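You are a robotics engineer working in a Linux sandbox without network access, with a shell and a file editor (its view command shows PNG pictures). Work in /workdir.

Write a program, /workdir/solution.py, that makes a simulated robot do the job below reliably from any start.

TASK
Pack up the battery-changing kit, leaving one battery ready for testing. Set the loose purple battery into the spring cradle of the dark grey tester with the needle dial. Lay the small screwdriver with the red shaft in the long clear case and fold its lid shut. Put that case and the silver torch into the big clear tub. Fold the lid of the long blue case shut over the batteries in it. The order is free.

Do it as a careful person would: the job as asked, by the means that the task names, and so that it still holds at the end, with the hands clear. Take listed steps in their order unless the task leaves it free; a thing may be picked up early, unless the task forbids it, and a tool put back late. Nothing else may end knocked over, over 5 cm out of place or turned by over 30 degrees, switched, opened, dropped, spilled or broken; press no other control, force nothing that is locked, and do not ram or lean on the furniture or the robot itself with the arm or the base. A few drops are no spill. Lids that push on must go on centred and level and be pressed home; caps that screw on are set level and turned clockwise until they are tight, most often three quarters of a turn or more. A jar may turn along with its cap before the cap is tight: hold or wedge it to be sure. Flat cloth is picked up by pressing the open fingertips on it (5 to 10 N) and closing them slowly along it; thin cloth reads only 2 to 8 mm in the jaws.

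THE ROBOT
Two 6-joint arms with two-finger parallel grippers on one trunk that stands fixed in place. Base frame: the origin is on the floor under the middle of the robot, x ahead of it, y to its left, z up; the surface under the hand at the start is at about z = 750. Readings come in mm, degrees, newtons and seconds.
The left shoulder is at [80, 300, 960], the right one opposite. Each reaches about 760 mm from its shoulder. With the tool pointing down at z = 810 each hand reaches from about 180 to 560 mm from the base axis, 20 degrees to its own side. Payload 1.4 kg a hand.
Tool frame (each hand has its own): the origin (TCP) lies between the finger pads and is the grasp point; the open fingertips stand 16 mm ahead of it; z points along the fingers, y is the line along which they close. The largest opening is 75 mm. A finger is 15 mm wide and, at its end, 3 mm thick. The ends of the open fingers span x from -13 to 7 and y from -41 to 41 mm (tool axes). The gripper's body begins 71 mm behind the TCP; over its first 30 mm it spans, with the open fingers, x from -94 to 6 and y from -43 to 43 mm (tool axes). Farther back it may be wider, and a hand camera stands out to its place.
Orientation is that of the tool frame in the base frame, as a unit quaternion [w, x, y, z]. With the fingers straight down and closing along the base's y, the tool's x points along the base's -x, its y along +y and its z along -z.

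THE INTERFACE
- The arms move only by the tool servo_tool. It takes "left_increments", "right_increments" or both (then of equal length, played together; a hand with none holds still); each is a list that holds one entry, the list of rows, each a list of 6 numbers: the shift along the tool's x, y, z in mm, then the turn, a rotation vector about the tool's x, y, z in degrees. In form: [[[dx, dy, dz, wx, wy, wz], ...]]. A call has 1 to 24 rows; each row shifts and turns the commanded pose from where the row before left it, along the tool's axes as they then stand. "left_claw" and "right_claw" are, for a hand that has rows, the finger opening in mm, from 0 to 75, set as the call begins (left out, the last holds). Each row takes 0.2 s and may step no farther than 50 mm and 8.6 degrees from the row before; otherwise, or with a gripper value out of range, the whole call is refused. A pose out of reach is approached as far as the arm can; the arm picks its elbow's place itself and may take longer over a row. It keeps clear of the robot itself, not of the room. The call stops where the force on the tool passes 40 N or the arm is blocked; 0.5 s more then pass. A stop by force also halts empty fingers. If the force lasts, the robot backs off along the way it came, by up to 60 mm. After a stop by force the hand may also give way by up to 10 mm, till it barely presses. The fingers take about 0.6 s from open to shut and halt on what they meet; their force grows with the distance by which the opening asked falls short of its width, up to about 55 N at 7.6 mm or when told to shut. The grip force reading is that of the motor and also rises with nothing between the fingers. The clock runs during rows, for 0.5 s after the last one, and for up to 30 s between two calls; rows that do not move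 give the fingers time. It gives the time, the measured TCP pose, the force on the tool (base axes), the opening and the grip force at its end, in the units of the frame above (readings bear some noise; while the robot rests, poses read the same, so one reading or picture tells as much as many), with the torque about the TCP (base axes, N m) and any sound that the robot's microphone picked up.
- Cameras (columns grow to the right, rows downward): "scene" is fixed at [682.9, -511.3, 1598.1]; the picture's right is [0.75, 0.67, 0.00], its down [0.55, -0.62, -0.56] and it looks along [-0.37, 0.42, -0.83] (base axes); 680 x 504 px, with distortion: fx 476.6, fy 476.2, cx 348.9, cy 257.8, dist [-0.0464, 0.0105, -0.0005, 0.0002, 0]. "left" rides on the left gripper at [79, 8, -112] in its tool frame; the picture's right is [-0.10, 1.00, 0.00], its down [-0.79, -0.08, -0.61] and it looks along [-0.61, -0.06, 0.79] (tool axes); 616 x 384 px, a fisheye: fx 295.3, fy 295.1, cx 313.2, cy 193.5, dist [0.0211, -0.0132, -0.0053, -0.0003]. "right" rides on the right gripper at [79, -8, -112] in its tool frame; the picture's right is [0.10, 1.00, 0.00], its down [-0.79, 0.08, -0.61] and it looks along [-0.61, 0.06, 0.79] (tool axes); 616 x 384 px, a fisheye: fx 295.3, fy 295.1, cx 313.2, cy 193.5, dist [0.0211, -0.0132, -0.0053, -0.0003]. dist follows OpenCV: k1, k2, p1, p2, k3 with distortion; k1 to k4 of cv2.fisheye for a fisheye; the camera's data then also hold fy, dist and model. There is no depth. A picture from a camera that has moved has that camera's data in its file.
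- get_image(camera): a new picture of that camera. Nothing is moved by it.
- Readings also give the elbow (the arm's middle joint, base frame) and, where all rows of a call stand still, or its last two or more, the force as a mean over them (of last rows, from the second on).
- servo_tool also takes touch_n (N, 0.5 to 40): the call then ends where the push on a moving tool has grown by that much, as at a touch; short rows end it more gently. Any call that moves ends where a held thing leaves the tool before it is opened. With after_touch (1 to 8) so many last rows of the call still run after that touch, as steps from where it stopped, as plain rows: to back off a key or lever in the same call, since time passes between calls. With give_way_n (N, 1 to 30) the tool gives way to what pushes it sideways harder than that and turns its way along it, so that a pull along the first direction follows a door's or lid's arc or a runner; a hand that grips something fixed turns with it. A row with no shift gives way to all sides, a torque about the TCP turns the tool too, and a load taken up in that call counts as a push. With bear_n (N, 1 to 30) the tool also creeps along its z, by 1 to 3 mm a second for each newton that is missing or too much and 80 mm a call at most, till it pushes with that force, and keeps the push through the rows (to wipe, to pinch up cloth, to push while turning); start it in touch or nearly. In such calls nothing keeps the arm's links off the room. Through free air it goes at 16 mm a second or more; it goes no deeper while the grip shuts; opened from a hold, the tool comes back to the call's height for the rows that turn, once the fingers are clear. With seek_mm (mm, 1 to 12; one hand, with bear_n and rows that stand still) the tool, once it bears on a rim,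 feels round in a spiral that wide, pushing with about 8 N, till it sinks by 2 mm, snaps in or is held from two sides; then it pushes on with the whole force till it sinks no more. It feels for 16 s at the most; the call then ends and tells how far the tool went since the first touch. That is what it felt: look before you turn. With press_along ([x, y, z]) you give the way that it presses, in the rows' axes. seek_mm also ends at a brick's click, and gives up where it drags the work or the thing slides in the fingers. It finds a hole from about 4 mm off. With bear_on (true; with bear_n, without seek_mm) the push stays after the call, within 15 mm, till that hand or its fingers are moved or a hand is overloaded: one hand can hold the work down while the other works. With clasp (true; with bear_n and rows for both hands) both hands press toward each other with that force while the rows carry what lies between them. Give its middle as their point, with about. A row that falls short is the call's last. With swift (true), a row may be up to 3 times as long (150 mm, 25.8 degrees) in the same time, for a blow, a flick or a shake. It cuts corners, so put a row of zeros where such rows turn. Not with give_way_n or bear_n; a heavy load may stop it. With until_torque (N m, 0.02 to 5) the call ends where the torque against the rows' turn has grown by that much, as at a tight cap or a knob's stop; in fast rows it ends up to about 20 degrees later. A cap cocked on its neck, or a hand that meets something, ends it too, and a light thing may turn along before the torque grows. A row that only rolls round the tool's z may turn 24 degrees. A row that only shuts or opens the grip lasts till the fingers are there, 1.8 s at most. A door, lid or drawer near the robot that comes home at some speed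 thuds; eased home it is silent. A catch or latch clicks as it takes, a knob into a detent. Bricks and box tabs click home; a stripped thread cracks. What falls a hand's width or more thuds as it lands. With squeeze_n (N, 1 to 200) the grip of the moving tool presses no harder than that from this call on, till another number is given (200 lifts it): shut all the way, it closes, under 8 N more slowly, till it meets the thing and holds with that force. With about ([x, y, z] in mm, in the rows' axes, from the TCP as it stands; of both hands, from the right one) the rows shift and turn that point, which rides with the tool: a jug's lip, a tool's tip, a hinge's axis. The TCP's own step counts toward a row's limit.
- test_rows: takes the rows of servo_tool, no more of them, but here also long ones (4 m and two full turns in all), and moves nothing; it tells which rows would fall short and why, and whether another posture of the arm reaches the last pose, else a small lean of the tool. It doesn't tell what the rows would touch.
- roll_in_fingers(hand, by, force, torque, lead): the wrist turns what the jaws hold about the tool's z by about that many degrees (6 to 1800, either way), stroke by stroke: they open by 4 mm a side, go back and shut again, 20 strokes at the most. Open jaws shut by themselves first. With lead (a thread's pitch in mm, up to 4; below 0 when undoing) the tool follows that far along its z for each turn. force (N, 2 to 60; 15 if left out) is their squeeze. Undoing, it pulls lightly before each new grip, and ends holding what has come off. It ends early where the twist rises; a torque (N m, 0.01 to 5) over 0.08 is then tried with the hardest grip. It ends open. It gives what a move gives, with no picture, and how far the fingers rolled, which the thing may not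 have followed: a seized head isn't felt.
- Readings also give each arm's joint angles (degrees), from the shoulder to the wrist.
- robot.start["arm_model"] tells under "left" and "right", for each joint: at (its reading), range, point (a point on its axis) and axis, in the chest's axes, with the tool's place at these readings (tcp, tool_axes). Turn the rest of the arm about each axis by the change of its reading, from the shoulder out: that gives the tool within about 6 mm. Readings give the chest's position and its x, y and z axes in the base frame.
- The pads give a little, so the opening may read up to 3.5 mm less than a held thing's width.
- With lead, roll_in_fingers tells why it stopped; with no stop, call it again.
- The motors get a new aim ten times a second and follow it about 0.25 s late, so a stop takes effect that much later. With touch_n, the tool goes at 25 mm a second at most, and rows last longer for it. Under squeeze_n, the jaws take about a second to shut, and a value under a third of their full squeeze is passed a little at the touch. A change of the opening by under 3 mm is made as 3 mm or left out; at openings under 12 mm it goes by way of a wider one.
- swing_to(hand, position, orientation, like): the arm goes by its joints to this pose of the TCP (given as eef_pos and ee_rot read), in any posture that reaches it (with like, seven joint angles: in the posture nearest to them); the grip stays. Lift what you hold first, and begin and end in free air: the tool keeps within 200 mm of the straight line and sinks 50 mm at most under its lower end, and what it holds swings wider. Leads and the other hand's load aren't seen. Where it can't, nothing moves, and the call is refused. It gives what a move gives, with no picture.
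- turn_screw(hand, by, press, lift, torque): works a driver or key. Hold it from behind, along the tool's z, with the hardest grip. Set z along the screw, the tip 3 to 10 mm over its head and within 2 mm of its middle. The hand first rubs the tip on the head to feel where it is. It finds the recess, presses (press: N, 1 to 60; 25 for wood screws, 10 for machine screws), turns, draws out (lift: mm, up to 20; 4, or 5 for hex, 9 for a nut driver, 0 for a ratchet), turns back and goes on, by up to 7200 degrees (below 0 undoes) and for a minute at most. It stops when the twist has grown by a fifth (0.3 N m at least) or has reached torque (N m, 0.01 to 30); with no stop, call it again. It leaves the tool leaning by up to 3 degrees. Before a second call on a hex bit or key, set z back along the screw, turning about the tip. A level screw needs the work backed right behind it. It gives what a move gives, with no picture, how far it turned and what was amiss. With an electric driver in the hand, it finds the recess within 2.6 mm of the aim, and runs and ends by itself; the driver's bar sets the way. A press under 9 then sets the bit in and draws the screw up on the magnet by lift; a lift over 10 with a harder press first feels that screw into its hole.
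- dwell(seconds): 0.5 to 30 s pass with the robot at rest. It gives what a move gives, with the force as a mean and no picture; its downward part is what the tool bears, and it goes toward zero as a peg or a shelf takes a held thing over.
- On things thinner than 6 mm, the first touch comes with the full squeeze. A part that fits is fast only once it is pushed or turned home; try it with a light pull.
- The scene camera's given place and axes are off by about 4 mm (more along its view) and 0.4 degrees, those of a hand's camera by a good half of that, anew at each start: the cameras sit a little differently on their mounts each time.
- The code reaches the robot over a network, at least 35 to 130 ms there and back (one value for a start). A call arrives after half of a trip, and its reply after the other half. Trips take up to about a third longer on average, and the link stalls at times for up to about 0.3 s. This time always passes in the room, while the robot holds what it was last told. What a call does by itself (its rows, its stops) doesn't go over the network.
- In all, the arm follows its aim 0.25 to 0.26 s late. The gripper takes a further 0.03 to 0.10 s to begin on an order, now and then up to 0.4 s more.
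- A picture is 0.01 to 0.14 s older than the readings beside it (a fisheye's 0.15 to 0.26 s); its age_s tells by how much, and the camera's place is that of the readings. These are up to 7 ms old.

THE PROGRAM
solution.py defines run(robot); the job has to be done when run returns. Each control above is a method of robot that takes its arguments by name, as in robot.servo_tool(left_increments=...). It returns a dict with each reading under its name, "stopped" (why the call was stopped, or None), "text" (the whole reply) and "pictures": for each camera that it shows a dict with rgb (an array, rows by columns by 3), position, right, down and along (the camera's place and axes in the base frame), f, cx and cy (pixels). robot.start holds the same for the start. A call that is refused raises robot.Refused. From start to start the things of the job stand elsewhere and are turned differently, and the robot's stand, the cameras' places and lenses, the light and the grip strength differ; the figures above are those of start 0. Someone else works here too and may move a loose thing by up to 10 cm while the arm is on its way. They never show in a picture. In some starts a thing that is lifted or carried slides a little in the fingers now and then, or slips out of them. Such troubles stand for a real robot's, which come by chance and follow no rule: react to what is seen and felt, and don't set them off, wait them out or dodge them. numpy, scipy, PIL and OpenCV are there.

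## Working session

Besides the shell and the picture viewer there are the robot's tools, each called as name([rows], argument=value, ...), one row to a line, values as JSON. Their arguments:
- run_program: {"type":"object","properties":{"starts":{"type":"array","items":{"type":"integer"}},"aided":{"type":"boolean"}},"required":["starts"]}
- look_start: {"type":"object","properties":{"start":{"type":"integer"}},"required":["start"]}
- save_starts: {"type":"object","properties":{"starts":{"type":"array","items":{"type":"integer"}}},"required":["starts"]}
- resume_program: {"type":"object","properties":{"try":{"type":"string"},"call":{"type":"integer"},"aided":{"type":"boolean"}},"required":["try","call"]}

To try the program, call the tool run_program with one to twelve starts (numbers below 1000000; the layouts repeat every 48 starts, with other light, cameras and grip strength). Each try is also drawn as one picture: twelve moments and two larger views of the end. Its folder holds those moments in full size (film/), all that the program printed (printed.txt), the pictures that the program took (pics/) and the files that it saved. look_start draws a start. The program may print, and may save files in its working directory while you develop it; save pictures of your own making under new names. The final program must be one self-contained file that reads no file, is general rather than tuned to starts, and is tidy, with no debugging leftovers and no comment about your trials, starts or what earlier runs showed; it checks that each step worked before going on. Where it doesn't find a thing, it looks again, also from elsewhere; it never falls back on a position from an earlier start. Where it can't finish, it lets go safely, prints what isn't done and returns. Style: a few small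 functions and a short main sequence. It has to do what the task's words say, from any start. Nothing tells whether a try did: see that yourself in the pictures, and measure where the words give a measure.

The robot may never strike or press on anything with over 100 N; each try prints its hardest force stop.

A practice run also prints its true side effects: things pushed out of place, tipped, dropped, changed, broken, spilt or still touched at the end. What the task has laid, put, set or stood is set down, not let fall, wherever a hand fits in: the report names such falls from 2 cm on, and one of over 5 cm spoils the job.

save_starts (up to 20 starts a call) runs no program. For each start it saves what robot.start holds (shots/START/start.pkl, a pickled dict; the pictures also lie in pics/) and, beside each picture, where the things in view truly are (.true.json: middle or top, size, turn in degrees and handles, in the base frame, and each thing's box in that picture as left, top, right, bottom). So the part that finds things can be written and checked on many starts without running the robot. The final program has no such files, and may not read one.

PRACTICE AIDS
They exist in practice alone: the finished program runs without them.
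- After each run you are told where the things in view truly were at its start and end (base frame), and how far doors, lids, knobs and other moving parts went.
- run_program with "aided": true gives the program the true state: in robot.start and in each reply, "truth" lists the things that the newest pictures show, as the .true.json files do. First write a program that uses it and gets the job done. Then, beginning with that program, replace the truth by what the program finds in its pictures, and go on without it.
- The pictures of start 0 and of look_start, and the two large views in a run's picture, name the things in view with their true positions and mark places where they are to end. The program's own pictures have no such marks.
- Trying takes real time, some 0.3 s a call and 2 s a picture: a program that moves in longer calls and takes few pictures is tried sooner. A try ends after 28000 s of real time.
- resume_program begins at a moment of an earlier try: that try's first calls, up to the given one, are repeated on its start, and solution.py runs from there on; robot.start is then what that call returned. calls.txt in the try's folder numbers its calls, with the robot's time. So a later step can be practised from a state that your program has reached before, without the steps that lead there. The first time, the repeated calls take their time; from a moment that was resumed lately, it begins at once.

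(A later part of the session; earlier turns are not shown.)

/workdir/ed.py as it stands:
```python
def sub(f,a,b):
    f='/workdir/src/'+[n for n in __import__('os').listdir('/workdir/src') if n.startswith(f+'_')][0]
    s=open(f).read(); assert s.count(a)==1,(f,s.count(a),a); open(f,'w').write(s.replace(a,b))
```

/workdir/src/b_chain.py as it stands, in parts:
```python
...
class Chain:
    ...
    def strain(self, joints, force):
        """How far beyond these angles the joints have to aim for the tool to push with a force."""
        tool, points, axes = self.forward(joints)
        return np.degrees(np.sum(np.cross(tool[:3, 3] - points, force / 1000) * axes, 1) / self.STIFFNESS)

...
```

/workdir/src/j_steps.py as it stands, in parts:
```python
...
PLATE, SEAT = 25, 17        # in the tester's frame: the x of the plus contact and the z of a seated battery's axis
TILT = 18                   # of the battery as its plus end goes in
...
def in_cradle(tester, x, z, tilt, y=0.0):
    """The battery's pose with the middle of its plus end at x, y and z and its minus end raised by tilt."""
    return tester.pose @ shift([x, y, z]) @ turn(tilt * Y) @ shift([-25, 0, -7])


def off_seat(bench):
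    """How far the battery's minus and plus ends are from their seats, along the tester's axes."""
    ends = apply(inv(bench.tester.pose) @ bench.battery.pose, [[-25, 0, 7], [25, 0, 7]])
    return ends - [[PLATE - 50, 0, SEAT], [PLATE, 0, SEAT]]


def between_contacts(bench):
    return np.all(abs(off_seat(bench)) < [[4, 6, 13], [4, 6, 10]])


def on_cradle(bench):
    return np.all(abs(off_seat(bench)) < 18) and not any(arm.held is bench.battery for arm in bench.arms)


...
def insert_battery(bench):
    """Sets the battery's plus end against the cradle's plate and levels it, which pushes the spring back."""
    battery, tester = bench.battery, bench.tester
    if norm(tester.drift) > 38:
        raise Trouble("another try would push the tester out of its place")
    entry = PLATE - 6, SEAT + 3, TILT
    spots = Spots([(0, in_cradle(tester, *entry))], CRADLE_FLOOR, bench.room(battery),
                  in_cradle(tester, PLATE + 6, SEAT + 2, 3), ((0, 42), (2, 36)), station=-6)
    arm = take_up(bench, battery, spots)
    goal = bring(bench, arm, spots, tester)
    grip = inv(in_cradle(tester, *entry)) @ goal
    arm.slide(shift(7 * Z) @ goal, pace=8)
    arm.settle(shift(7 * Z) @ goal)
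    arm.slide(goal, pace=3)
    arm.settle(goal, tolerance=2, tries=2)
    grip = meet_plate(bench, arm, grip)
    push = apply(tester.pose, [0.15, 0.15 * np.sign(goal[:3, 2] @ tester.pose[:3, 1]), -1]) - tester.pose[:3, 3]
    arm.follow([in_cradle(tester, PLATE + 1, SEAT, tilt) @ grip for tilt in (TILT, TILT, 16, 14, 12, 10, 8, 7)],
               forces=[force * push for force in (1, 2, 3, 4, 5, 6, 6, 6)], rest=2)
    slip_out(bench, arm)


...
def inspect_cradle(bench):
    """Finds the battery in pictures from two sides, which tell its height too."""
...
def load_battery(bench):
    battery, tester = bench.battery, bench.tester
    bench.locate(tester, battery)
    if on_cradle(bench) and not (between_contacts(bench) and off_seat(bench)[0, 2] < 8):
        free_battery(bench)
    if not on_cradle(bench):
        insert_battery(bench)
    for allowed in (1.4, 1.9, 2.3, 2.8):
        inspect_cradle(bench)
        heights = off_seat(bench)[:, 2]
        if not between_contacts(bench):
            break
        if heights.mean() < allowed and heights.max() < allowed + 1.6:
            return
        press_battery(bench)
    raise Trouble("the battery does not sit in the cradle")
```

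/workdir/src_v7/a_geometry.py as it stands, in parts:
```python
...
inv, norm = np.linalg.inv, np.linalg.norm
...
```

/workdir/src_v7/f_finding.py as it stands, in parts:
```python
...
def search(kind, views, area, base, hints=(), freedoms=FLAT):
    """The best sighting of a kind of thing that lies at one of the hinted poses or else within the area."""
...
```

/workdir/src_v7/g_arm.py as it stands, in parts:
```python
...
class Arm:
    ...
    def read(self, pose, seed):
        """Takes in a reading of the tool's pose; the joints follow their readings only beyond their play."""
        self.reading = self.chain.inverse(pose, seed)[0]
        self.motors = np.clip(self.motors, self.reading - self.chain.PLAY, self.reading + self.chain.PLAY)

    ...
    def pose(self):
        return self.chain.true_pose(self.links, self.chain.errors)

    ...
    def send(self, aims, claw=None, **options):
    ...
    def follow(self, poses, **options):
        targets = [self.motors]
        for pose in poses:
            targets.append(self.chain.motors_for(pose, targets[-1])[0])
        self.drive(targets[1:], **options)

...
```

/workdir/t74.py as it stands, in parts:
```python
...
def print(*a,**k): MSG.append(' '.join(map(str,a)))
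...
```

```bash
cd /workdir; cat src/z_dev.py; cat t75.py; cat bl.sh; cat lg.sh; cat build.py
```

```text
# ---- dev hooks
import pickle, time, traceback, os
np.set_printoptions(precision=1, suppress=True, linewidth=220)
LOG, SHOTS, CALLS = open("log.txt", "w"), [], [0]
_print = print
def say(*a): _print(*a, file=LOG, flush=True)
def print(*a): _print(*a); say("!!", *a)
def short(p): return "(%.1f %.1f %.1f)" % tuple(p[:3, 3])
class Spy:
    def __init__(s, robot): s.r, s.start, s.Refused, s.truth, s.t = robot, robot.start, robot.Refused, None, 0
    def __getattr__(s, n):
        def f(**k):
            r = getattr(s.r, n)(**k); CALLS[0] += 1; s.truth = r.get("truth", s.truth); s.t = r.get("t", s.t); return r
        return f
def wrap(owner, name, after):
    d = owner if isinstance(owner, dict) else None
    old = d[name] if d is not None else getattr(owner, name)
    def new(*a, **k):
        t = time.process_time(); r = old(*a, **k); after(r, time.process_time() - t, *a, **k); return r
    new.__name__ = name
    if d is not None: d[name] = new
    else: setattr(owner, name, new)
def watch(truth):
    return ["%s %s" % (t["name"][:9], "%s y%s ft%s" % (t["centre"], t["yaw"], t["foot_top_z"]) if "foot_top_z" in t else t["now"] if "now" in t else "%s y%s" % (t.get("top"), t.get("yaw")))
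            for t in truth or [] if t["name"] in DEV.get("watch", [])]
LAST = {}
def changes(truth):
    out = []
    for i, t in enumerate(truth or []):
        if t["name"] == "new battery" or "duster" in t["name"]: continue
        now = (t["now"],) if "now" in t else (*t.get("centre", t.get("top")), t.get("yaw", 0))
        key = t["name"], "now" in t, "centre" in t
        if key == ("clear case", False, False): continue
        if key in LAST and np.abs(np.subtract(now, LAST[key])).max() > (0.25 if "now" in t else 1.1):
            out.append("%s>%s%s" % (t["name"].replace("doubtful ", "").replace("small ", "").replace("clear plastic ", "").replace("clear case", "case").replace(" cradle", "")[:12], ",".join("%g" % a for a in now), "/%g" % np.ptp(t["foot_top_z"]) if "foot_top_z" in t else ""))
        elif key in LAST: continue
        LAST[key] = now
    return out
TRUE = {"screwdriver": ("small screwdriver", 7), "torch": ("torch", 22), "battery": ("doubtful battery", 7), "clear case": ("clear case", 9.5)}
def in_hand(s, truth):
    if not s.held: return []
    name, z = TRUE[s.held.name]
    t = [t for t in truth or [] if t["name"] == name and "centre" in t]
    if not t: return []
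    mine = s.pose @ s.hold @ shift((z - s.held.grasp.height) * Z); t = t[0]
    return ["inhand %s yaw %.0f span %.0f/%.0f" % (apply(inv(mine), t["centre"]), (t["yaw"] - heading(mine[:3, 0]) + 90) % 180 - 90, np.ptp(t["foot_top_z"]), np.ptp(apply(mine, s.held.kind.bulk)[:, 2]))]
_note = Arm.note
def note(s, reply):
    _note(s, reply)
    if hasattr(s, "aim"):
        extra = [l for l in reply["text"].splitlines() if not l.startswith(("left_", "right_", "t:", "chest", "truth")) and l.strip() and "joints allow" not in l]
        extra += changes(reply.get("truth")) + in_hand(s, reply.get("truth"))
        p = s.pose
        say("  #%d t%.1f %s" % (CALLS[0], reply["t"], s.side[0]), short(p), "z", p[:3, 2] * 100, "F", np.array(reply[s.side + "_contact_force"]), "gap", s.gap, reply[s.side + "_gripper_force"], " | ".join(extra)[:300])
Arm.note = note
wrap(Arm, "press", lambda r, t, s, goal, force: say("   pressed", force, difference(s.pose, goal)))
wrap(Arm, "settle", lambda r, t, s, goal, **k: say("   settled", difference(s.pose, goal), "lag", (s.aim - s.motors).round(2)))
def _shot(v, t, b, arm=None):
    SHOTS.append(dict(view=v, call=CALLS[0], side=arm and arm.side, truth=b.robot.truth, gap=arm and arm.gap, held=arm and arm.held and arm.held.name, hold=arm and arm.hold,
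                      things={x.name: x.pose for x in b.things}))
    for old in SHOTS[:-1]: freeze(old, keep=True)
def freeze(d, keep=False):
    v = d.get("view")
    if v is not None:
        d.update(lens=v.lens, pose=v.pose, links=v.links, own=v.own_error, errors=v.chain and v.chain.errors.copy())
        if not keep or v.grain is not None or len(SHOTS) > 12: d.pop("view")
wrap(Bench, "picture", _shot)
wrap(Bench, "overlook", lambda v, t, b: say("   scene %d" % (len(SHOTS) - 1)))
wrap(Bench, "look", lambda v, t, b, arm=None: say("   look %d (#%d) own" % (len(SHOTS) - 1, CALLS[0]), v.own_error.round(2).tolist(), "matches", sum(len(m) for k, m in b.calibration.matches.items() if v in k), "%.1fs" % t, *changes(b.robot.truth)))
wrap(globals(), "search", lambda r, t, kind, views, area, base, hints=(), freedoms=None: say("   search", [n for n, k in globals().items() if k is kind][:1], short(r.pose), "yaw %.1f agree %.2f" % (heading(r.pose[:3, 0]), r.agreement), "moved", difference(r.pose, hints[0])[[0, 1, 5]] if len(hints) else "", "%.1fs" % t))
def _true_off(b):
    T={t["name"]:t for t in b.robot.truth or []}
    if "doubtful battery" not in T or "tester cradle" not in T: return ""
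    c=T["tester cradle"]; t=T["doubtful battery"]
    return "TRUE %s yaw %g span %g" % (apply(inv(flat_pose(*c["top"][:2],c["yaw"])),t["centre"])-[0,0,17], t["yaw"]-c["yaw"], np.ptp(t["foot_top_z"]))
wrap(globals(), "inspect_cradle", lambda r, t, b: say("   OFF", *off_seat(b), _true_off(b), "drift", b.tester.drift))
wrap(globals(), "meet_plate", lambda r, t, b, *a: say("   PLATE grip", short(inv(r)), "was", short(inv(a[1])), _true_off(b)))
wrap(globals(), "let_go", lambda r, t, arm, base: base > TABLE + 9 and say("   LET GO", _true_off(arm)))
wrap(globals(), "rises_freely", lambda r, t, *a: say("   FREE", r))
def _route(r): return "NONE" if not r else "cost %.1f" % r.cost + ("" if r.goal is None else " goal " + short(r.goal) + " x %s z %s" % (r.goal[:3, 0] * 100, r.goal[:3, 2] * 100))
_approach = approach
def approach(bench, arm, thing, route, *a, **k):
    say(" approach", arm.side, thing and thing.name, "holding", arm.held and arm.held.name, _route(route)); return _approach(bench, arm, thing, route, *a, **k)
def save_state(bench, name):
    robot = bench.robot; C = bench.calibration
    ix = {v: i for i, v in enumerate(C.views)}
    state = dict(call=CALLS[0], chains=[vars(a.chain) for a in bench.arms],
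                 arms=[dict(aim=a.aim, way_out=a.way_out, held=a.held and a.held.name, hold=a.hold) for a in bench.arms],
                 views=[(v.lens, v.chain and C.chains.index(v.chain), v.links, v.own_error, v.pose, np.packbits(v.clear > 0)) for v in C.views], n=len(C.survey),
                 matches={(ix[a], ix[b]): m for (a, b), m in C.matches.items()}, area=bench.area, drift={t.name: t.drift for t in bench.things}, contents=[t.name for t in bench.tub.contents], at_work=bench.at_work and bench.at_work.side,
                 things={t.name: (t.pose, t.known, [n for n, k in globals().items() if k is t.kind][0]) for t in bench.things})
    while os.path.exists("state_%s.pkl" % name): name += "_"
    pickle.dump(state, open("state_%s.pkl" % name, "wb")); say("== state", name, "at call", CALLS[0])
def load_state(robot, path):
    st = pickle.load(open(path, "rb")); CALLS[0] = st["call"]
    bench = Bench.__new__(Bench); _init = Chain.__init__
    chains = dict(zip(("left", "right"), st["chains"]))
    Chain.__init__ = lambda s, start, side: vars(s).update(chains[side])
    bench.__init__(robot); Chain.__init__ = _init
    bench.things = [t for t in bench.things if t.name in st["things"]]
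    for t in bench.things: t.pose, t.known, k = st["things"][t.name]; t.kind = globals()[k]; t.known = bool(t.known)
    for a, d in zip(bench.arms, st["arms"]):
        a.aim, a.way_out = d["aim"], d["way_out"]; a.take(next((t for t in bench.things if t.name == d["held"]), None), d["hold"])
    C = bench.calibration = Calibration.__new__(Calibration); C.chains = [a.chain for a in bench.arms]; C.views = []
    for lens, c, links, own, pose, clear in st["views"]:
        v = View(lens); v.chain, v.links, v.own_error, v.pose = None if c is None else C.chains[c], links, own, pose
        v.clear = np.uint8(np.unpackbits(clear)[:v.red.size].reshape(v.red.shape)); map_grain(v); C.views.append(v)
    C.survey = C.views[:st["n"]]; C.matches = {(C.views[i], C.views[j]): m for (i, j), m in st["matches"].items()}
    for t in bench.things: t.drift = st.get("drift", {}).get(t.name, t.drift)
    bench.tub.contents = [t for t in bench.things if t.name in st.get("contents", [])]
    bench.area = st["area"]; bench.at_work = next((a for a in bench.arms if a.side == st["at_work"]), None)
    return bench
_attempt = attempt
def attempt(bench, step, *a, **k):
    if DEV.get("states") and bench.calibration: save_state(bench, step.__name__)
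    say("==", step.__name__, "t", bench.robot.t, "call", CALLS[0]); return _attempt(bench, step, *a, **k)
_run = run
def run(robot):
    robot = Spy(robot)
    try:
        if DEV.get("steps"):
            if DEV.get("resume"): bench = load_state(robot, DEV["resume"])
            else: bench = Bench(robot); bench.survey()
            for name in DEV["steps"]: attempt(bench, globals()[name], DEV.get("tries", 2))
        else: _run(robot)
    except Exception: print(traceback.format_exc())
    finally:
        for d in SHOTS: freeze(d)
        pickle.dump((robot.start, SHOTS), open("shots.pkl", "wb")); say("end t", robot.t, "cpu", time.process_time(), "MB", __import__("resource").getrusage(0).ru_maxrss // 1024)
import glob,re,sys,numpy as np
rows=[]
for f in sorted(glob.glob(sys.argv[1] if len(sys.argv)>1 else 'runs/0[2-9]*/log.txt')):
    L=open(f).read().splitlines()
    for i,l in enumerate(L):
        if 'PLATE grip' in l:
            g=np.array(re.search(r'grip \(([^)]*)\)',l).group(1).split(),float)
            j=i+1
            while j<len(L) and 'LET GO' not in L[j] and '!!' not in L[j]: j+=1
            if j>=len(L) or '!!' in L[j]: continue
            moves=[x for x in L[i+1:j] if re.match(r'\s+#\d',x)]
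            zs=[float(re.search(r'\(([^)]*)\)',x).group(1).split()[2]) for x in moves]
            k=int(np.argmin(zs)); m=moves[k]
            ap=next(x for x in L[i::-1] if 'approach' in x); ax,az=[np.array(a.split(),float)/100 for a in re.findall(r'\[([^]]*)\]',ap)]
            v=-(ax*g[0]+np.cross(az,ax)*g[1]+az*g[2]); rot=lambda t:np.array([[np.cos(np.radians(t)),np.sin(np.radians(t))],[-np.sin(np.radians(t)),np.cos(np.radians(t))]])
            rel=rot(-18)@[-v[1],v[2]]-[25,7]; nom=767+(rot(7)@rel)[1]; g[0]=rel[0]+25
            F=re.search(r'F \[([^]]*)\]',m).group(1).split()
            spr=re.findall(r'sprin\w*>(-?[\d.]+)',' '.join(moves))
            off=next((x for x in L[j:] if 'OFF' in x),'')
            tr=re.search(r'TRUE \[([^]]*)\] yaw (\S+)',L[j])
            o=re.findall(r'\[([^]]*)\]',off)
            npress=0
            for x in L[j:]:
                if x.startswith(('==','!!')): break
                npress+='pressed' in x
            rows.append((zs[k]-nom,'%s gx %.0f below %.1f Fz %s spr %s true %s  seen z %s presses %d %s'%(f[5:-8],g[0],zs[k]-nom,F[2],spr,tr and ' '.join(tr.group(1).split())+' y'+tr.group(2),[a.split()[2] for a in o[:2]],npress,'RETRY' if x.startswith('!!') else '')))
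for r in sorted(rows): print(r[1].replace("'",""))
# battery insertion part of a log
awk '/approach .* tester holding battery/{f=1} /^== stow/{if(f)exit} f{print}' runs/$1/log.txt | sed -n "${2:-1},${3:-999}p" | grep -v -E "scene|TUB|look [0-9]" | sed -E -e 's/ \| battery test>[^|]*//; s/\.0\b//g; s/ +/ /g; s/\[ /[/g; s/ lag \[[^]]*\]//; s/ own \[[^]]*\]//; s/ [0-9.]+s$//; s/\. / /g; s/\.\]/]/g; s/ t[0-9.]+ [lr] / /; s/ z \[[^]]*\] F/ F/; s/ yaw (-?[0-9]+) span [0-9]+\/[0-9]+//; s/tester sprin/spr/; s/battery>/B>/; s/tester>/T>/; s/,760,/,/' | cut -c1-${W:-170}
# compact log view: lg.sh run from to
sed -n "${2:-1},${3:-9999}p" runs/$1/log.txt | sed -E -e 's/tester cr/T/g; s/\.0\b//g; s/ +/ /g; s/\[ /[/g; s/ lag \[[^]]*\]//; s/ own \[[^]]*\]//; s/ [0-9.]+s$//; s/\. / /g; s/\.\]/]/g' | cut -c1-${W:-210}
import glob,sys
parts=[open(f).read().strip('\n') for f in sorted(glob.glob('/workdir/src/[a-y]_*.py'))]
s='\n\n\n'.join(parts)+'\n'
if sys.argv[1:]!=['final']:
    s+='\n\nDEV = %s\n'%(sys.argv[1] if sys.argv[1:] else '{}')+open('/workdir/src/z_dev.py').read()
    for f in sys.argv[2:]: s+='\n'+open(f).read()
open('/workdir/solution.py','w').write(s); compile(s,'solution.py','exec'); print(s.count('\n'),'lines')
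```

```bash
cd /workdir; python3 t75.py 'runs/04*/log.txt' | cut -c1-170; ls runs | tail -20; bash bl.sh 042_start97 1 70
```

```text
041_start52 gx -19 below -4.6 Fz 3.8 spr [3.5] true 0. 1. 2. y-3  seen z [1.3, 2.] presses 1 
042_start99 gx -20 below -4.2 Fz 2.6 spr [3.5] true 0. 0. 2. y-3  seen z [1.8, 3.1] presses 1 
040_start50 gx -14 below -4.0 Fz 3.3 spr [3.6] true 0. 0. 2. y-5  seen z [3.9, 3.] presses 1 
042_start102 gx -21 below -3.5 Fz 1.9 spr [3.5] true -0.1 -1. 2. y-4  seen z [3., 3.8] presses 1 
042_start96 gx -14 below -3.1 Fz 3.1 spr [3.6] true -0. 0. 4. y-4  seen z [3.2, 1.8] presses 1 
042_start103 gx -17 below -3.0 Fz 6. spr [3.6] true 0. 0. 3. y-2  seen z [6.3, 1.8] presses 1 
040_start47 gx -13 below -2.9 Fz 2.2 spr [3.6] true -0. 0. 3. y-7  seen z [3., 3.7] presses 1 
042_start106 gx -15 below -2.8 Fz 4.3 spr [3.5] true 0. 1. 2. y-5  seen z [3.8, 3.7] presses 4 RETRY
041_start56 gx -20 below -2.8 Fz 3.3 spr [3.5] true -0.1 -1. 2. y-4  seen z [5.2, 1.6] presses 1 
040_start82 gx -15 below -2.8 Fz 5.6 spr [3.5] true -0. -1. 3. y-4  seen z [5.1, 3.8] presses 1 
041_start91 gx -21 below -2.7 Fz 2.8 spr [3.5] true -0. -1. 3. y-2  seen z [5.4, 2.4] presses 1 
040_start46 gx -16 below -2.6 Fz 5. spr [3.6] true 0.1 1. 2. y-3  seen z [4.5, 1.4] presses 1 
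040_start45 gx -19 below -2.5 Fz 5.5 spr [3.6] true 0. 0. 3. y-1  seen z [5.2, 3.] presses 1 
041_start68 gx -14 below -2.2 Fz 3.1 spr [3.6] true 0. 0. 3. y-4  seen z [4.5, 3.9] presses 1 
041_start90 gx -16 below -1.9 Fz 3.4 spr [3.6] true 0. 1. 2. y-2  seen z [3.1, 1.9] presses 1 
042_start107 gx -15 below -1.8 Fz 4.9 spr [3.6] true 0. -1. 3. y-3  seen z [5., 2.8] presses 2 
042_start105 gx -16 below -1.3 Fz 7.2 spr [3.6] true -0. -1. 4. y-3  seen z [4.9, 3.5] presses 1 
042_start97 gx -13 below -1.1 Fz 6.5 spr [3.5] true -0. -1. 3. y-3  seen z [4.6, 4.5] presses 1 
042_start107 gx -17 below 0.4 Fz 2.9 spr [2, -0] true 0.1 2. 6. y0  seen z [10.1, 2.4] presses 1 RETRY
042_start97 gx -15 below 1.2 Fz 6.7 spr [3.3, 1.5, -0] true -1. 0. 6. y0  seen z [9.9, 4.3] presses 2 RETRY
042_start107 gx -16 below 1.2 Fz 2.9 spr [2.1, 1.1, -0] true 0. 1. 6. y-1  seen z [9., 2.7] presses 1 RETRY
041_start56 gx -14 below 1.4 Fz 3.9 spr [2.5, -0] true 0. 1. 6. y1  seen z [10.2, 3.1] presses 1 RETRY
041_start53 gx -13 below 1.5 Fz 7.1 spr [2, 1.7, -0] true 1.1 0.9 6. y1  seen z [12., 3.] presses 1 
040_start45
040_start46
040_start47
040_start50
040_start52
040_start82
041_start52
041_start53
041_start56
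041_start68
041_start90
041_start91
042_start102
042_start103
042_start105
042_start106
042_start107
042_start96
042_start97
042_start99
 approach left tester holding battery cost 2.6 goal (542.6 229.2 791) x [26 96.5 2.1] z [61.9 -15 -77.1]
 #98 (550.1 326.2 906.5) F [11.2 -0.8 1 ] gap 12.9 26.2 B>553,340,894,98/19 | inhand [-1.2 -2.2 -0.8]
 #99 (518.5 252.3 914) F [7.5 -2.4 -0.1] gap 12.9 26.5 B>534,242,902,-69/25 | inhand [1.9 3.3 -2.1]
 #100 (522.2 233.6 915.5) F [6.6 -1.7 -0.4] gap 12.9 26.8 B>535,220,903,-90/34 | inhand [2.1 4.6 -2 ]
 #101 (520.6 233.9 913.2) F [0.1 0.2 1.5] gap 12.9 26.2 B>533,220,901,-90/35 | inhand [2.4 4.6 -1.4]
 search ['TESTER'] (550.6 214.8 750) yaw -90.6 agree 0.90 moved [-0.2 1.4 -0.1]
 #104 (521.5 235.6 814.3) F [0.3 -0.6 1.8] gap 12.9 26.4 B>533,222,801,-90/34 | inhand [2.3 3.3 -1.7]
 search ['TESTER'] (551 214.6 750) yaw -91.3 agree 0.89 moved [0.4 -0.2 -0.7]
 settled [-1.3 -0.1 -1.2 0.1 0.6 0.5]
 #107 (541.2 231.1 796.3) F [-0.1 -0.4 0.7] gap 12.9 25.4 B>552,218,783,-91/34 | inhand [1.7 2.5 -1.5]
 #108 (543.3 230.4 797.6) F [-6.2 0.9 2.4] gap 12.9 26.3 B>555,217,785,-91/35 | inhand [1.8 3.6 -1.6]
 settled [0.2 -0.1 -0.4 -0.2 -0 0 ]
 #109 (542.9 230.9 790.9) F [-4.5 1 3.3] gap 12.9 26 B>554,218,777,-91/34 | inhand [1.8 2.3 -2.1]
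 settled [-0.1 0.4 -0.1 0 0.2 0.1]
 #110 (541.5 224.1 788.4) F [-3.7 1.9 2 ] gap 12.9 26.8 B>553,211,775,-91/34 | inhand [1.8 3 -2 ]
 search ['TESTER'] (551.1 213.4 750) yaw -90.9 agree 0.84 moved [0.2 -1.2 0.4]
 PLATE grip (-6.9 -4.7 21.7) was (-6.9 -4.7 21.7) TRUE [1 -1 8] yaw -1 span 34
 #112 (543.7 220.6 782.1) F [0 -0.7 6.7] gap 12.9 26.1 B>556,206,773,-90/25 | T>557,206,-87 | spr>3.3| inhand [0.7 4.1 -1.8]
 #113 (546.6 221.1 785) F [0.9 0.1 0.3] gap 12.9 26 B>558,206,775,-90/25 | spr>1.5
 #114 (545.5 220.7 783.8) F [0.6 -0.5 0.3] gap 18.9 0.1 B>558,207,773,-88/32 | spr>-0
 LET GO TRUE [-1 0 6] yaw 0 span 32
 #115 (545.5 220.7 783.8) F [-0.1 -0.6 -0.3] gap 18.9 0 
 #117 (539.1 224.1 799.2) F [2.7 -0.8 -2.2] gap 19.2 0.2 
 FREE True
 #119 (524 233.3 918.9) F [1.7 -0.4 -2.5] gap 19.2 0.1 
 #120 (407.3 235.6 910.4) F [3.3 -0.9 -0.3] gap 74.9 0.1 
 #121 (406.9 238.1 910.2) F [1.8 0.3 0.2] gap 74.9 0.1 
 #123 (533.7 213.2 907) F [-5.3 1.1 -0.1] gap 74.9 0.1 
 search ['TESTER'] (554.7 207.2 750) yaw -87.8 agree 0.93 moved [3.6 -6.2 3 ]
 search ['BATTERY'] (554.6 210.7 766.9) yaw -89.3 agree 0.86 moved [2.8 3.8 1.8]
 OFF [0.1 1 9.9] [-0.3 -1.8 4.3] TRUE [-1 0 6] yaw 0 span 32 drift [4 -6.1 0 ]
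 approach left tester holding None cost 2.9 goal (547.9 206.9 786.9) x [3.8 -99.9 -0 ] z [32.5 1.2 -94.6]
 #125 (537.3 206.5 906.5) F [-6.4 0.9 -1.2] gap 74.9 0 
 #126 (537.3 206.5 906.6) F [-1.5 -0.5 -0.5] gap 74.9 0 
 search ['TESTER'] (554.6 207.2 750) yaw -88.2 agree 0.86 moved [-0.2 0 -0.3]
 #129 (537.4 206.5 906.7) F [1.4 0.6 0.4] gap 10.1 0 
 #130 (535.3 206.6 817) F [-1.3 -0.5 0.9] gap 10.1 0 
 search ['TESTER'] (554.8 206.7 750) yaw -87.2 agree 0.87 moved [0.2 -0.5 1 ]
 settled [-1.3 1.3 -0.3 0.1 0.2 -1.1]
 #133 (541.2 214.4 802.2) F [-5.2 0.5 1.1] gap 10.1 0 
 #134 (546.1 214.4 803.3) F [-8.6 1.2 1.4] gap 10.1 0 
 #135 (545.5 214.7 803.4) F [-4.9 0.6 0.3] gap 10.1 0.1 
 #136 (542.1 215.5 802.5) F [9.4 -1.8 -2.5] gap 10.1 0 
 #137 (544.4 214.3 803.2) F [-0.6 0.9 -1.7] gap 10.1 0.1 
 settled [0.5 -0.2 -0.2 -0 -0 0 ]
 #138 (547.4 213.9 795.4) F [-5.3 0.1 1.3] gap 10.1 0 
 #139 (552.9 217.1 793) F [-1.4 -1 10.1] gap 8.4 1.5 B>564,209,773,-91/28 | T>561,207,-88 | spr>0.5
 pressed [0.9 0 -8 ] [5.8 2.4 6.1 1.4 -1.6 -0.5]
 #140 (554.5 215.6 794.7) F [-2.2 0.1 0.3] gap 8.4 1.4 spr>0
 #141 (536.8 206.6 905.6) F [5.3 -0.7 -1.2] gap 8 0.1 
 #142 (409.2 230.3 907.9) F [2.9 -2.2 0.8] gap 74.5 0 
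 #144 (536.2 206.6 905.2) F [-4.7 1.3 -1.5] gap 74.5 0 
 search ['TESTER'] (557.6 209 750) yaw -88.2 agree 0.93 moved [2.8 2.3 -1.1]
 search ['BATTERY'] (560.6 212.4 767.1) yaw -91.4 agree 0.83 moved [6.2 4.4 -0.3]
 OFF [0.5 4.8 10.8] [-0.3 0.7 3.2] TRUE [-1.9 3.1 6 ] yaw -3 span 28 drift [6.9 -4.3 0 ]
```

```bash
cd /workdir; cat > t76.py <<'E'
import glob,re,sys,numpy as np
rows=[]
for f in sorted(glob.glob(sys.argv[1])):
    n=0; spr=None
    for l in open(f):
        if 'LET GO' in l or l.startswith('== load'): n=0
        if 'pressed' in l: n+=1
        s=re.findall(r'sprin\w*>(-?[\d.]+)',l)
        if s: spr=s[-1]
        if ' OFF ' in l and 'TRUE' in l:
            a=[np.array(x.split(),float) for x in re.findall(r'\[([^]]*)\]',l)]
            span=re.search(r'span (\S+)',l).group(1)
            rows.append((a[2][2],n,a[0][2],a[1][2],span,spr,f[5:-8]))
for tz in sorted({r[0] for r in rows}):
    for after in (0,1):
        R=[r for r in rows if r[0]==tz and (r[1]>0)==after]
        if R: print('true z',tz,'pressed' if after else 'first', len(R), ' '.join('(%g,%g%s)'%(r[2],r[3],' n%d'%r[1] if r[1]>1 else '')+('' if r[5] and float(r[5])>2.5 else '!spr') for r in sorted(R,key=lambda r:max(r[2:4]))))
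E
python3 t76.py 'runs/0[34]*/log.txt'
```

```text
true z 0.0 first 1 (-1.4,2)
true z 0.0 pressed 44 (1.3,0.9) (-1.1,1.3) (1.4,0.8)!spr (0.7,1.4) (-0.9,1.4) (-1.2,1.5) (-1,1.5) (0.8,1.5) (0.4,1.5) (0.3,1.6) (-0.9,1.6) (-1.6,1.7) (0.3,1.7) (0.9,1.8) (1,1.8) (0.2,1.8) (1,1.9) (0.4,1.9 n2) (2,0.9) (0.6,2) (1.2,2.1) (-1.1,2.2 n4) (-0.1,2.3) (0.8,2.3) (0.6,2.5) (0.4,2.5) (2.8,0.5 n3) (2.8,1 n4) (2.8,0.7 n6) (-0.3,2.9) (0.9,3) (3.1,0.7 n2) (3.1,0.7 n5) (0.2,3.1) (0.3,3.1) (3.3,0.7) (3.3,0.8 n7) (0.2,3.3) (-1.2,3.7) (0.5,3.8 n3) (0.6,4.1) (0.2,4.3 n2) (-0.4,4.6 n3) (0.4,4.8 n2)
true z 2.0 first 13 (1.3,2) (3.1,1.9) (1.8,3.1) (3.3,3.6) (3.6,1.6) (2.7,3.8) (3,3.8) (3.8,3.7) (3.9,3) (4.1,1.3) (4.5,1.4) (5.2,1.6) (2.7,5.9)
true z 3.0 first 17 (3.2,1.8) (3,3.7) (3.9,3.9) (3.8,4) (4.4,3.3) (4.5,3.9) (4.6,4.5) (4.9,1.7) (4.9,3.5) (5,2.8) (5.1,3.8) (5.2,3) (5.3,3.4) (5.4,2.4) (5.8,4.1) (6.3,1.8) (6.4,2.9)
true z 5.0 pressed 3 (10.7,0.9)!spr (11,1 n2)!spr (11.7,1.6)!spr
true z 6.0 first 6 (9,2.7)!spr (9.8,2.1)!spr (9.9,4.3)!spr (10.1,2.4)!spr (10.2,3.1)!spr (12,3)!spr
true z 6.0 pressed 2 (10.8,3.2)!spr (13.4,1.3)!spr
```

```bash
cd /workdir; cp -r src src_v8; python3 - <<'E'
exec(open('ed.py').read())
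sub('j','''    arm.follow([in_cradle(tester, PLATE + 1, SEAT, tilt) @ grip for tilt in (TILT, TILT, 16, 14, 12, 10, 8, 7)],
               forces=[force * push for force in (1, 2, 3, 4, 5, 6, 6, 6)], rest=2)
    slip_out''','''    levelling = [in_cradle(tester, PLATE + 1, SEAT, tilt) @ grip for tilt in (TILT, TILT, 16, 14, 12, 10, 8, 7)]
    arm.follow(levelling, forces=[force * push for force in (1, 2, 3, 4, 5, 6, 6, 6)], rest=2)
    for _ in range(4):
        if arm.pose[2, 3] > levelling[-1][2, 3] - 1.5:
            arm.send(3 * [arm.aim + arm.chain.strain(arm.motors, 2 * push)])
    slip_out''')
sub('j','''def on_cradle(bench):''','''def past_spring(bench):
    return between_contacts(bench) and off_seat(bench)[0, 2] < 8


def on_cradle(bench):''')
sub('j','''not (between_contacts(bench) and off_seat(bench)[0, 2] < 8):''','''not past_spring(bench):''')
sub('j','''    for allowed in (1.4, 1.9, 2.3, 2.8):
        inspect_cradle(bench)
        heights = off_seat(bench)[:, 2]
        if not between_contacts(bench):
            break
        if heights.mean() < allowed and heights.max() < allowed + 1.6:
            return
''','''    for allowed in (1.0, 2.6, 2.9):
        inspect_cradle(bench)
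        heights = off_seat(bench)[:, 2]
        if not past_spring(bench):
            break
        if heights.mean() < allowed and heights.max() < allowed + 2.2:
            return
''')
E
grep "== state" runs/042_start97/log.txt runs/042_start107/log.txt runs/041_start56/log.txt runs/041_start53/log.txt | grep battery
python3 build.py "dict(resume='/workdir/runs/042_start97/state_load_battery.pkl', steps=['load_battery'], tries=1)"
```

```text
runs/042_start97/log.txt:== state load_battery at call 82
runs/042_start107/log.txt:== state load_battery at call 86
runs/041_start56/log.txt:== state load_battery at call 113
runs/041_start53/log.txt:== state load_battery at call 81
1948 lines
```

resume_program(try="042_start97", call=82, aided=true)

```text
start 97: the program ran to its end; ended at 220 s after 63 calls; force stops 0; side effects: none; picture: runs/043_start97/film.png
truly, at the start (base frame, mm): doubtful battery middle [548.0, 366.0, 757.0], turned 98.0 degrees; tester cradle top [554.0, 212.0, 760.0], turned -90.0 degrees; small screwdriver middle [232.0, 246.0, 757.0], turned 94.0 degrees; clear case top [366.0, 250.0, 754.0], turned 58.0 degrees; clear case lid middle [330.0, 273.0, 804.0], turned to 95.0 degrees (shut 0.0, open 95.0); clear case middle [366.0, 250.0, 759.0], turned 58.0 degrees; clear plastic tub middle [430.0, -5.0, 808.0], turned -90.0 degrees; torch middle [250.0, -3.0, 772.0], turned 90.0 degrees; blue case lid middle [433.0, -275.0, 808.0], turned to 90.0 degrees (shut 0.0, open 95.0); blue case middle [390.0, -275.0, 760.0], turned -90.0 degrees; new battery middle [403.0, -217.0, 761.0], turned 94.0 degrees; new battery middle [386.0, -211.0, 761.0], turned -91.0 degrees; new battery middle [370.0, -209.0, 761.0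], turned -88.0 degrees; notebook middle [580.0, -430.0, 756.0], turned -6.0 degrees; remote control middle [562.0, 640.0, 763.0], turned -86.0 degrees; yellow duster middle [473.0, -692.0, 751.0], its own corners [[363.0, -599.0, 751.0], [378.0, -796.0, 752.0], [576.0, -781.0, 752.0], [561.0, -585.0, 752.0]], 100% lying open
truly, at the end (base frame, mm): doubtful battery middle [560.0, 204.0, 767.0], turned -89.0 degrees; tester cradle top [559.0, 204.0, 760.0], turned -88.0 degrees; small screwdriver middle [372.0, 246.0, 761.0], turned 58.0 degrees; clear case top [366.0, 250.0, 754.0], turned 58.0 degrees; clear case lid middle [367.0, 249.0, 774.0], turned to -0.0 degrees (shut 0.0, open 95.0); clear case middle [366.0, 250.0, 759.0], turned 58.0 degrees; clear plastic tub middle [430.0, -5.0, 808.0], turned -90.0 degrees; torch middle [250.0, -3.0, 772.0], turned 90.0 degrees; blue case lid middle [389.0, -275.0, 775.0], turned to -0.0 degrees (shut 0.0, open 95.0); test button middle [583.0, 208.0, 773.0], slid to -0.0 (shut 0.0, open 3.0); battery tester middle [595.0, 208.0, 764.0], turned -88.0 degrees; yellow duster middle [473.0, -692.0, 751.0], its own corners [[363.0, -599.0, 751.0], [378.0, -796.0, 752.0], [576.0, -781.0, 752.0], [561.0, -585.0, 752.0]], 100% lying open; plush bee middle [667.0, 517.0, 778.0]; blue case middle [390.0, -275.0, 760.0], turned -90.0 degrees; pink case lid middle [886.0, 24.0, 777.0], turned to -0.0 degrees (shut 0.0, open 95.0); pink case middle [887.0, 24.0, 761.0], turned -94.0 degrees
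truly, parts that move: clear case lid turns from 0 (shut) to 95 (open) degrees: 95 at the start, -0 to 95 on the way, -0 at the end; blue case lid turns from 0 (shut) to 95 (open) degrees: 90 at the start, -0 to 90 on the way, -0 at the end; tester cradle spring slides from 0 (shut) to 6 (open) mm: -0 at the start, -0 to 3.6 on the way, 2.8 at the end; test button slides from 0 (shut) to 3 (open) mm: -0 at the start, -0 to -0 on the way, -0 at the end; tester needle turns from -50 (shut) to 50 (open) degrees: -50 at the start, -50 to -50 on the way, -50 at the end; pink case lid turns from 0 (shut) to 95 (open) degrees: -0 at the start, -0 to -0 on the way, -0 at the end
```

```bash
cd /workdir; bash bl.sh 043_start97 11 70; python3 build.py "dict(resume='/workdir/runs/042_start107/state_load_battery.pkl', steps=['load_battery'], tries=1)"
```

```text
 search ['TESTER'] (551.1 214.4 750) yaw -91.1 agree 0.88 moved [0.7 -0.1 -0.6]
 #108 (524 235.5 811.4) F [-3.7 1.3 1.6] gap 12.9 26.1 B>534,222,799,-91/34 | inhand [1.9 2.6 -2.6]
 #109 (524.9 236.3 812.9) F [-0.9 0.1 -1.1] gap 12.9 26 inhand [1.9 2.2 -3 ]
 settled [-0.1 0.5 -1.1 -0 0.1 0.1]
 #110 (544.8 231.3 795.4) F [-5.1 3.2 1.3] gap 12.9 26 B>555,218,783,-91/34 | inhand [1.7 2.6 -2.7]
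 settled [0 0.5 -0.9 0.1 -0.1 0.1]
 #111 (544.8 230.7 788.6) F [-3.3 1 1.9] gap 12.9 25.8 B>554,217,776,-91/35 | inhand [2.2 2 -2.1]
 settled [0 -0.1 -0.7 0.3 0.3 -0.2]
 #112 (545.3 223.5 788.1) F [-2 1 2.5] gap 12.9 25.9 B>555,210,776,-91/34 | inhand [2 2.4 -2.1]
 search ['TESTER'] (551.2 212.8 750) yaw -90.2 agree 0.87 moved [0 -1.6 0.9]
 PLATE grip (-7.7 -4.7 19.6) was (-7.7 -4.7 19.6) TRUE [1 1 9] yaw -2 span 34
 #114 (545 219.2 777) F [-0.5 0.6 5.3] gap 12.9 26.3 B>556,204,769,-90/24 | T>556,204,-88 | spr>3.5| inhand [1.1 3.9 -2.4]
 #115 (546.6 219.2 778.4) F [-0.8 0.7 1.7] gap 12.9 26.1 
 #116 (549.9 219.3 781.3) F [-2.2 -0.4 1.2] gap 19.2 0.3 B>559,204,770,-91/24 | T>558,204,761,-88
 LET GO TRUE [0 1 3] yaw -3 span 24
 #117 (549.7 219.2 781.2) F [-2.1 0.5 1.9] gap 18.9 0.1 
 #119 (540.2 222.8 794.5) F [2.5 -0.8 -1.7] gap 18.9 0.1 
 FREE True
 #121 (521.7 235.1 914.6) F [0.5 0.3 -2.6] gap 18.9 0.1 
 #122 (404.6 234.6 907.5) F [6.3 -0.6 0.4] gap 74.9 0.1 
 #123 (403 237.9 907.2) F [-0.7 -0.4 -0.5] gap 74.9 0.1 
 #125 (533.5 213.8 905.6) F [-5.1 1.5 -0.9] gap 74.9 0 
 search ['TESTER'] (553.4 204.7 750) yaw -88.3 agree 0.93 moved [2.3 -8.1 1.9]
 search ['BATTERY'] (554.6 205.2 763.1) yaw -93 agree 0.85 moved [3 -0 -2.5]
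 OFF [0 3.2 3.1] [-0.2 -1.2 3.6] TRUE [0 1 2] yaw -4 span 22 drift [2.7 -8.6 0 ]
 approach left tester holding None cost 2.9 goal (546.6 204.5 786.9) x [2.9 -100 -0 ] z [32.5 1 -94.6]
 #127 (535.6 203.4 906.1) F [-5.3 2.2 0.2] gap 74.9 0 
 #128 (535.7 203.7 906.1) F [-1 0.5 0.3] gap 74.9 0.1 
 search ['TESTER'] (553.3 204.9 750) yaw -88.6 agree 0.86 moved [-0.1 0.2 -0.3]
 #131 (535.8 203.6 905.9) F [-2 0.3 -0.5] gap 74.9 0 
 #132 (536 203.6 906.1) F [-2.2 0.8 -0.7] gap 10.1 0 
 #133 (535.9 205.2 818.2) F [0.8 -0.9 2.5] gap 10.1 0.1 
 search ['TESTER'] (553.4 204.7 750) yaw -87.9 agree 0.88 moved [0.1 -0.2 0.7]
 #136 (535.6 205.4 816) F [-3 0.4 2.6] gap 10.1 0 
 settled [-0.5 1.4 -1.1 -0.1 0.2 0.1]
 #137 (544 202.4 799.3) F [-4.9 0.8 0.8] gap 10.1 0.1 
 settled [-0.3 -1.3 -0.4 0.1 0.1 -0.1]
 #138 (548.1 203.2 790.6) F [-4.5 0.8 1.1] gap 10.1 0.1 
 #139 (548.4 207 784.6) F [-0.5 0.8 7.8] gap 8.4 1 B>560,204,767,-89/18 | spr>3
 pressed [0.9 0 -8 ] [0.8 3.3 -2.3 1.5 -0.3 -0.4]
 #140 (549.7 206.3 786.1) F [-3.7 0.7 0.5] gap 8.4 0 
 #141 (535.8 205 906.2) F [2.3 -0.9 -1.9] gap 8.4 0 
 #142 (407.8 228.5 907) F [3.2 -1.2 0.2] gap 74.9 0.1 
 #144 (535.3 205 904.4) F [-5.8 1.4 -0.5] gap 74.9 0.1 
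 search ['TESTER'] (555.3 205.9 750) yaw -88.1 agree 0.93 moved [1.9 1.2 -0.2]
 search ['BATTERY'] (556.3 205.9 761.4) yaw -88.5 agree 0.92 moved [1.9 1.2 5 ]
 OFF [0 1.2 1.2] [0 0.9 1.6] TRUE [0 1 0] yaw -1 span 17 drift [4.6 -7.4 0 ]
end t 219.4 cpu 7.70289692 MB 260
1948 lines
```

resume_program(try="042_start107", call=86, aided=true)

```text
start 107: the program ran to its end; ended at 217 s after 64 calls; force stops 0; side effects: none; picture: runs/044_start107/film.png
truly, at the start (base frame, mm): doubtful battery middle [652.0, 185.0, 757.0], turned 5.0 degrees; tester cradle top [604.0, 13.0, 760.0], turned -90.0 degrees; small screwdriver middle [305.0, -6.0, 757.0], turned 89.0 degrees; clear case top [479.0, 126.0, 754.0], turned -103.0 degrees; clear case lid middle [521.0, 116.0, 804.0], turned to 95.0 degrees (shut 0.0, open 95.0); clear case middle [479.0, 126.0, 759.0], turned -103.0 degrees; clear plastic tub middle [562.0, -192.0, 808.0], turned 173.0 degrees; torch middle [284.0, -299.0, 772.0], turned 103.0 degrees; blue case lid middle [483.0, -474.0, 808.0], turned to 90.0 degrees (shut 0.0, open 95.0); new battery middle [420.0, -408.0, 761.0], turned -88.0 degrees; new battery middle [436.0, -410.0, 761.0], turned -91.0 degrees; new battery middle [453.0, -416.0, 761.0], turned 94.0 degrees; blue case middle [440.0, -474.0, 760.0], turned -90.0 degrees; remote control middle [612.0, 540.0, 763.0], turned -86.0 degrees; notebook middle [630.0, -530.0, 756.0], turned -6.0 degrees; plush bee middle [717.0, 417.0, 778.0]
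truly, at the end (base frame, mm): doubtful battery middle [617.0, 8.0, 767.0], turned -84.0 degrees; tester cradle top [616.0, 8.0, 760.0], turned -84.0 degrees; small screwdriver middle [473.0, 132.0, 761.0], turned 77.0 degrees; clear case top [479.0, 126.0, 754.0], turned -103.0 degrees; clear case lid middle [478.0, 126.0, 774.0], turned to -0.0 degrees (shut 0.0, open 95.0); clear case middle [479.0, 126.0, 759.0], turned -103.0 degrees; clear plastic tub middle [562.0, -192.0, 808.0], turned 173.0 degrees; torch middle [284.0, -299.0, 772.0], turned 103.0 degrees; blue case lid middle [439.0, -474.0, 775.0], turned to -0.0 degrees (shut 0.0, open 95.0); test button middle [639.0, 13.0, 773.0], slid to -0.0 (shut 0.0, open 3.0); battery tester middle [651.0, 14.0, 764.0], turned -84.0 degrees; new battery middle [436.0, -410.0, 761.0], turned -91.0 degrees; new battery middle [453.0, -416.0, 761.0], turned 94.0 degrees; new battery middle [420.0, -408.0, 761.0], turned -88.0 degrees; pink case lid middle [936.0, -175.0, 777.0], turned to -0.0 degrees (shut 0.0, open 95.0); pink case middle [937.0, -175.0, 761.0], turned -94.0 degrees
truly, parts that move: clear case lid turns from 0 (shut) to 95 (open) degrees: 95 at the start, -0 to 95 on the way, -0 at the end; blue case lid turns from 0 (shut) to 95 (open) degrees: 90 at the start, -0 to 90 on the way, -0 at the end; reverse button slides from 0 (shut) to 2 (open) mm: -0 at the start, -0 to -0 on the way, -0 at the end; forward button slides from 0 (shut) to 2 (open) mm: -0 at the start, -0 to -0 on the way, -0 at the end; test button slides from 0 (shut) to 3 (open) mm: -0 at the start, -0 to -0 on the way, -0 at the end; tester cradle spring slides from 0 (shut) to 6 (open) mm: -0 at the start, -0 to 3.6 on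 the way, 3.5 at the end; tester needle turns from -50 (shut) to 50 (open) degrees: -50 at the start, -50 to -50 on the way, -50 at the end; pink case lid turns from 0 (shut) to 95 (open) degrees: -0 at the start, -0 to -0 on the way, -0 at the end
```

```bash
cd /workdir; bash bl.sh 044_start107 1 99 | sed -n '/PLATE/,$p' | grep -v -E "search|settled" | cut -c1-140;  python3 build.py "dict(resume='/workdir/runs/041_start56/state_load_battery.pkl', steps=['load_battery'], tries=1)"
```

```text
 PLATE grip (-5.3 -4.7 21.6) was (-5.3 -4.7 21.6) TRUE [1 -0 8] yaw -2 span 35
 #116 (598.5 18.8 781.1) F [2.6 -1.8 3.7] gap 13 29 B>606,8,773,-90/26 | T>607,8,-88 | spr>2.6| inhand [-4.5 1 0 ]
 #117 (598 18.9 779.9) F [1.6 -0.4 4.7] gap 13 29.3 spr>3.3 | inhand [-4.6 2.2 0.5]
 #118 (594.2 19.1 775.6) F [-0.4 0.8 5.6] gap 13 29 B>602,9,769,-90/24 | T>602,9,-88 | spr>3.6| inhand [-5.5 2.3 0.8]
 #119 (595.9 18.7 778.2) F [-1.2 0.1 0.9] gap 13 28.8 
 #120 (597.6 17.9 780.6) F [-0.5 -0.1 0.8] gap 18.9 0.2 B>604,8,769,-91/23 | T>603,7,-87
 LET GO TRUE [-0.9 1.1 2 ] yaw -4 span 23
 #121 (597.6 17.9 780.6) F [-1 0 0] gap 18.9 0 
 #123 (590.4 24.8 792.4) F [4.2 -2.9 -2.2] gap 18.9 0 B>601,7,769,-91/22 | T>601,7,-87
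 FREE True
 #125 (581.4 38.6 918.3) F [2.6 -1.2 -2.9] gap 18.9 0.1 
 #126 (449.5 85.3 914) F [6.6 -2.8 0.4] gap 74.7 0.2 
 #127 (446.4 94.5 908.6) F [3.2 -1.9 0.3] gap 74.7 0 
 #129 (560.4 35 905.3) F [-6.6 3 -2.3] gap 74.7 0 
 OFF [-0 3.6 2.5] [-0.4 -2.1 4.3] TRUE [0 0 2] yaw -4 span 22 drift [-3.6 -7.5 0 ]
 approach right tester holding None cost 6.6 goal (593.3 -0.4 785.4) x [13.7 -97.6 -17 ] z [43.5 21.4 -87.5]
 #131 (179.6 597.4 926.9) F [1.4 3.8 1 ] gap 74.7 0.1 
 #132 (179.3 597.4 926.9) F [1.4 3.5 0.4] gap 74.7 0 
 #133 (565.8 -73.3 908.6) F [-9.7 -5.4 -3.2] gap 75 0 
 #134 (552.2 -18.2 908.1) F [-3 -2.5 -0.3] gap 75 0.1 
 #135 (552.1 -18 908.5) F [0.1 0 -0.3] gap 75 0.1 
 #138 (552.2 -17.5 908.6) F [-0.3 0.7 0.2] gap 9.6 0 
 #139 (578.9 -9.2 813.3) F [-4.6 -3.7 0.6] gap 9.6 0 
 #142 (590 -4.3 798.7) F [-1 -0.2 -0.4] gap 9.6 0.1 
 #143 (593.4 -5.2 787.5) F [-2.1 -1.2 0.7] gap 9.6 0 
 #144 (584.1 -7.6 765) F [3 2.4 5.7] gap 9.9 0 B>617,8,767,-84/19 | T>616,8,-84
 pressed [1.2 0.1 -7.9] [-10.6 -3.4 -20.3 0.6 3.4 -0.5]
 #145 (584.8 -8.3 766.8) F [-0.1 0.9 -1.2] gap 9.9 0 
 #146 (554.2 -20.6 905.1) F [6.7 4.5 -1.2] gap 9.9 0 
 #147 (440.8 -86 910.8) F [2.6 2.6 0.3] gap 75 0 
 #149 (552.9 -23.6 908.5) F [-6.5 -3.8 -2 ] gap 75 0 
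 OFF [-0 1.3 0.8] [-0 1.4 0.1] TRUE [0.1 1 0 ] yaw 0 span 19 drift [12.3 -6.9 0 ]
end t 217.3 cpu 7.606383296 MB 260
1948 lines
```

```bash
cd /workdir; cat > t77.py <<'E'
import glob,re,sys,numpy as np
rows=[]
for f in sorted(glob.glob(sys.argv[1])):
    last=None; drift=None
    for l in open(f):
        if l.startswith('=='): last=None
        if 'pressed' in l:
            a=[np.array(x.split(),float) for x in re.findall(r'\[([^]]*)\]',l)]
            if -a[0][2]>6 and abs(a[0][0])+abs(a[0][1])>0 or a[0][2]==-8: last=a[1]
        if ' OFF ' in l and 'TRUE' in l:
            a=[np.array(x.split(),float) for x in re.findall(r'\[([^]]*)\]',l)]
            if last is not None: rows.append((last[2],last[0],a[2][2],np.linalg.norm(a[3]-drift),f[5:-8].replace('_start',':')))
            last=None; drift=a[3]
print(' '.join('(%.0f x%.0f t%g d%.0f%s)'%(*r[:4],' '+r[4] if r[0]<-7 else '') for r in sorted(rows)))
E
python3 t77.py 'runs/0[34]*/log.txt'
```

```text
(-20 x-11 t0 d16 044:107) (-14 x-1 t0 d12 042:107) (-5 x-4 t0 d0) (-5 x-0 t0 d0) (-5 x-2 t0 d0) (-5 x-3 t0 d0) (-5 x-1 t0 d0) (-5 x-1 t0 d0) (-5 x-2 t0 d1) (-5 x-0 t0 d2) (-5 x0 t0 d2) (-5 x1 t0 d1) (-5 x-4 t0 d0) (-5 x-2 t0 d0) (-5 x-1 t0 d0) (-5 x-1 t0 d3) (-5 x0 t0 d4) (-4 x-0 t0 d2) (-4 x1 t0 d3) (-4 x3 t0 d7) (-4 x0 t0 d2) (-4 x0 t0 d3) (-4 x-2 t0 d2) (-4 x1 t0 d10) (-4 x-2 t0 d0) (-4 x-1 t0 d1) (-4 x1 t0 d2) (-4 x2 t0 d3) (-4 x2 t0 d4) (-3 x4 t0 d9) (-3 x0 t0 d6) (-3 x1 t0 d4) (-3 x3 t0 d5) (-3 x2 t0 d9) (-3 x3 t0 d6) (-3 x2 t0 d7) (-3 x3 t0 d5) (-3 x2 t0 d6) (-2 x4 t0 d7) (-2 x-1 t0 d2) (-2 x1 t0 d2) (-2 x-1 t0 d3) (-2 x4 t0 d9) (-2 x4 t0 d5) (-2 x2 t0 d2) (-2 x-2 t0 d1) (5 x7 t5 d4) (6 x5 t5 d4) (6 x8 t6 d9) (6 x7 t5 d6) (6 x6 t6 d3)
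```

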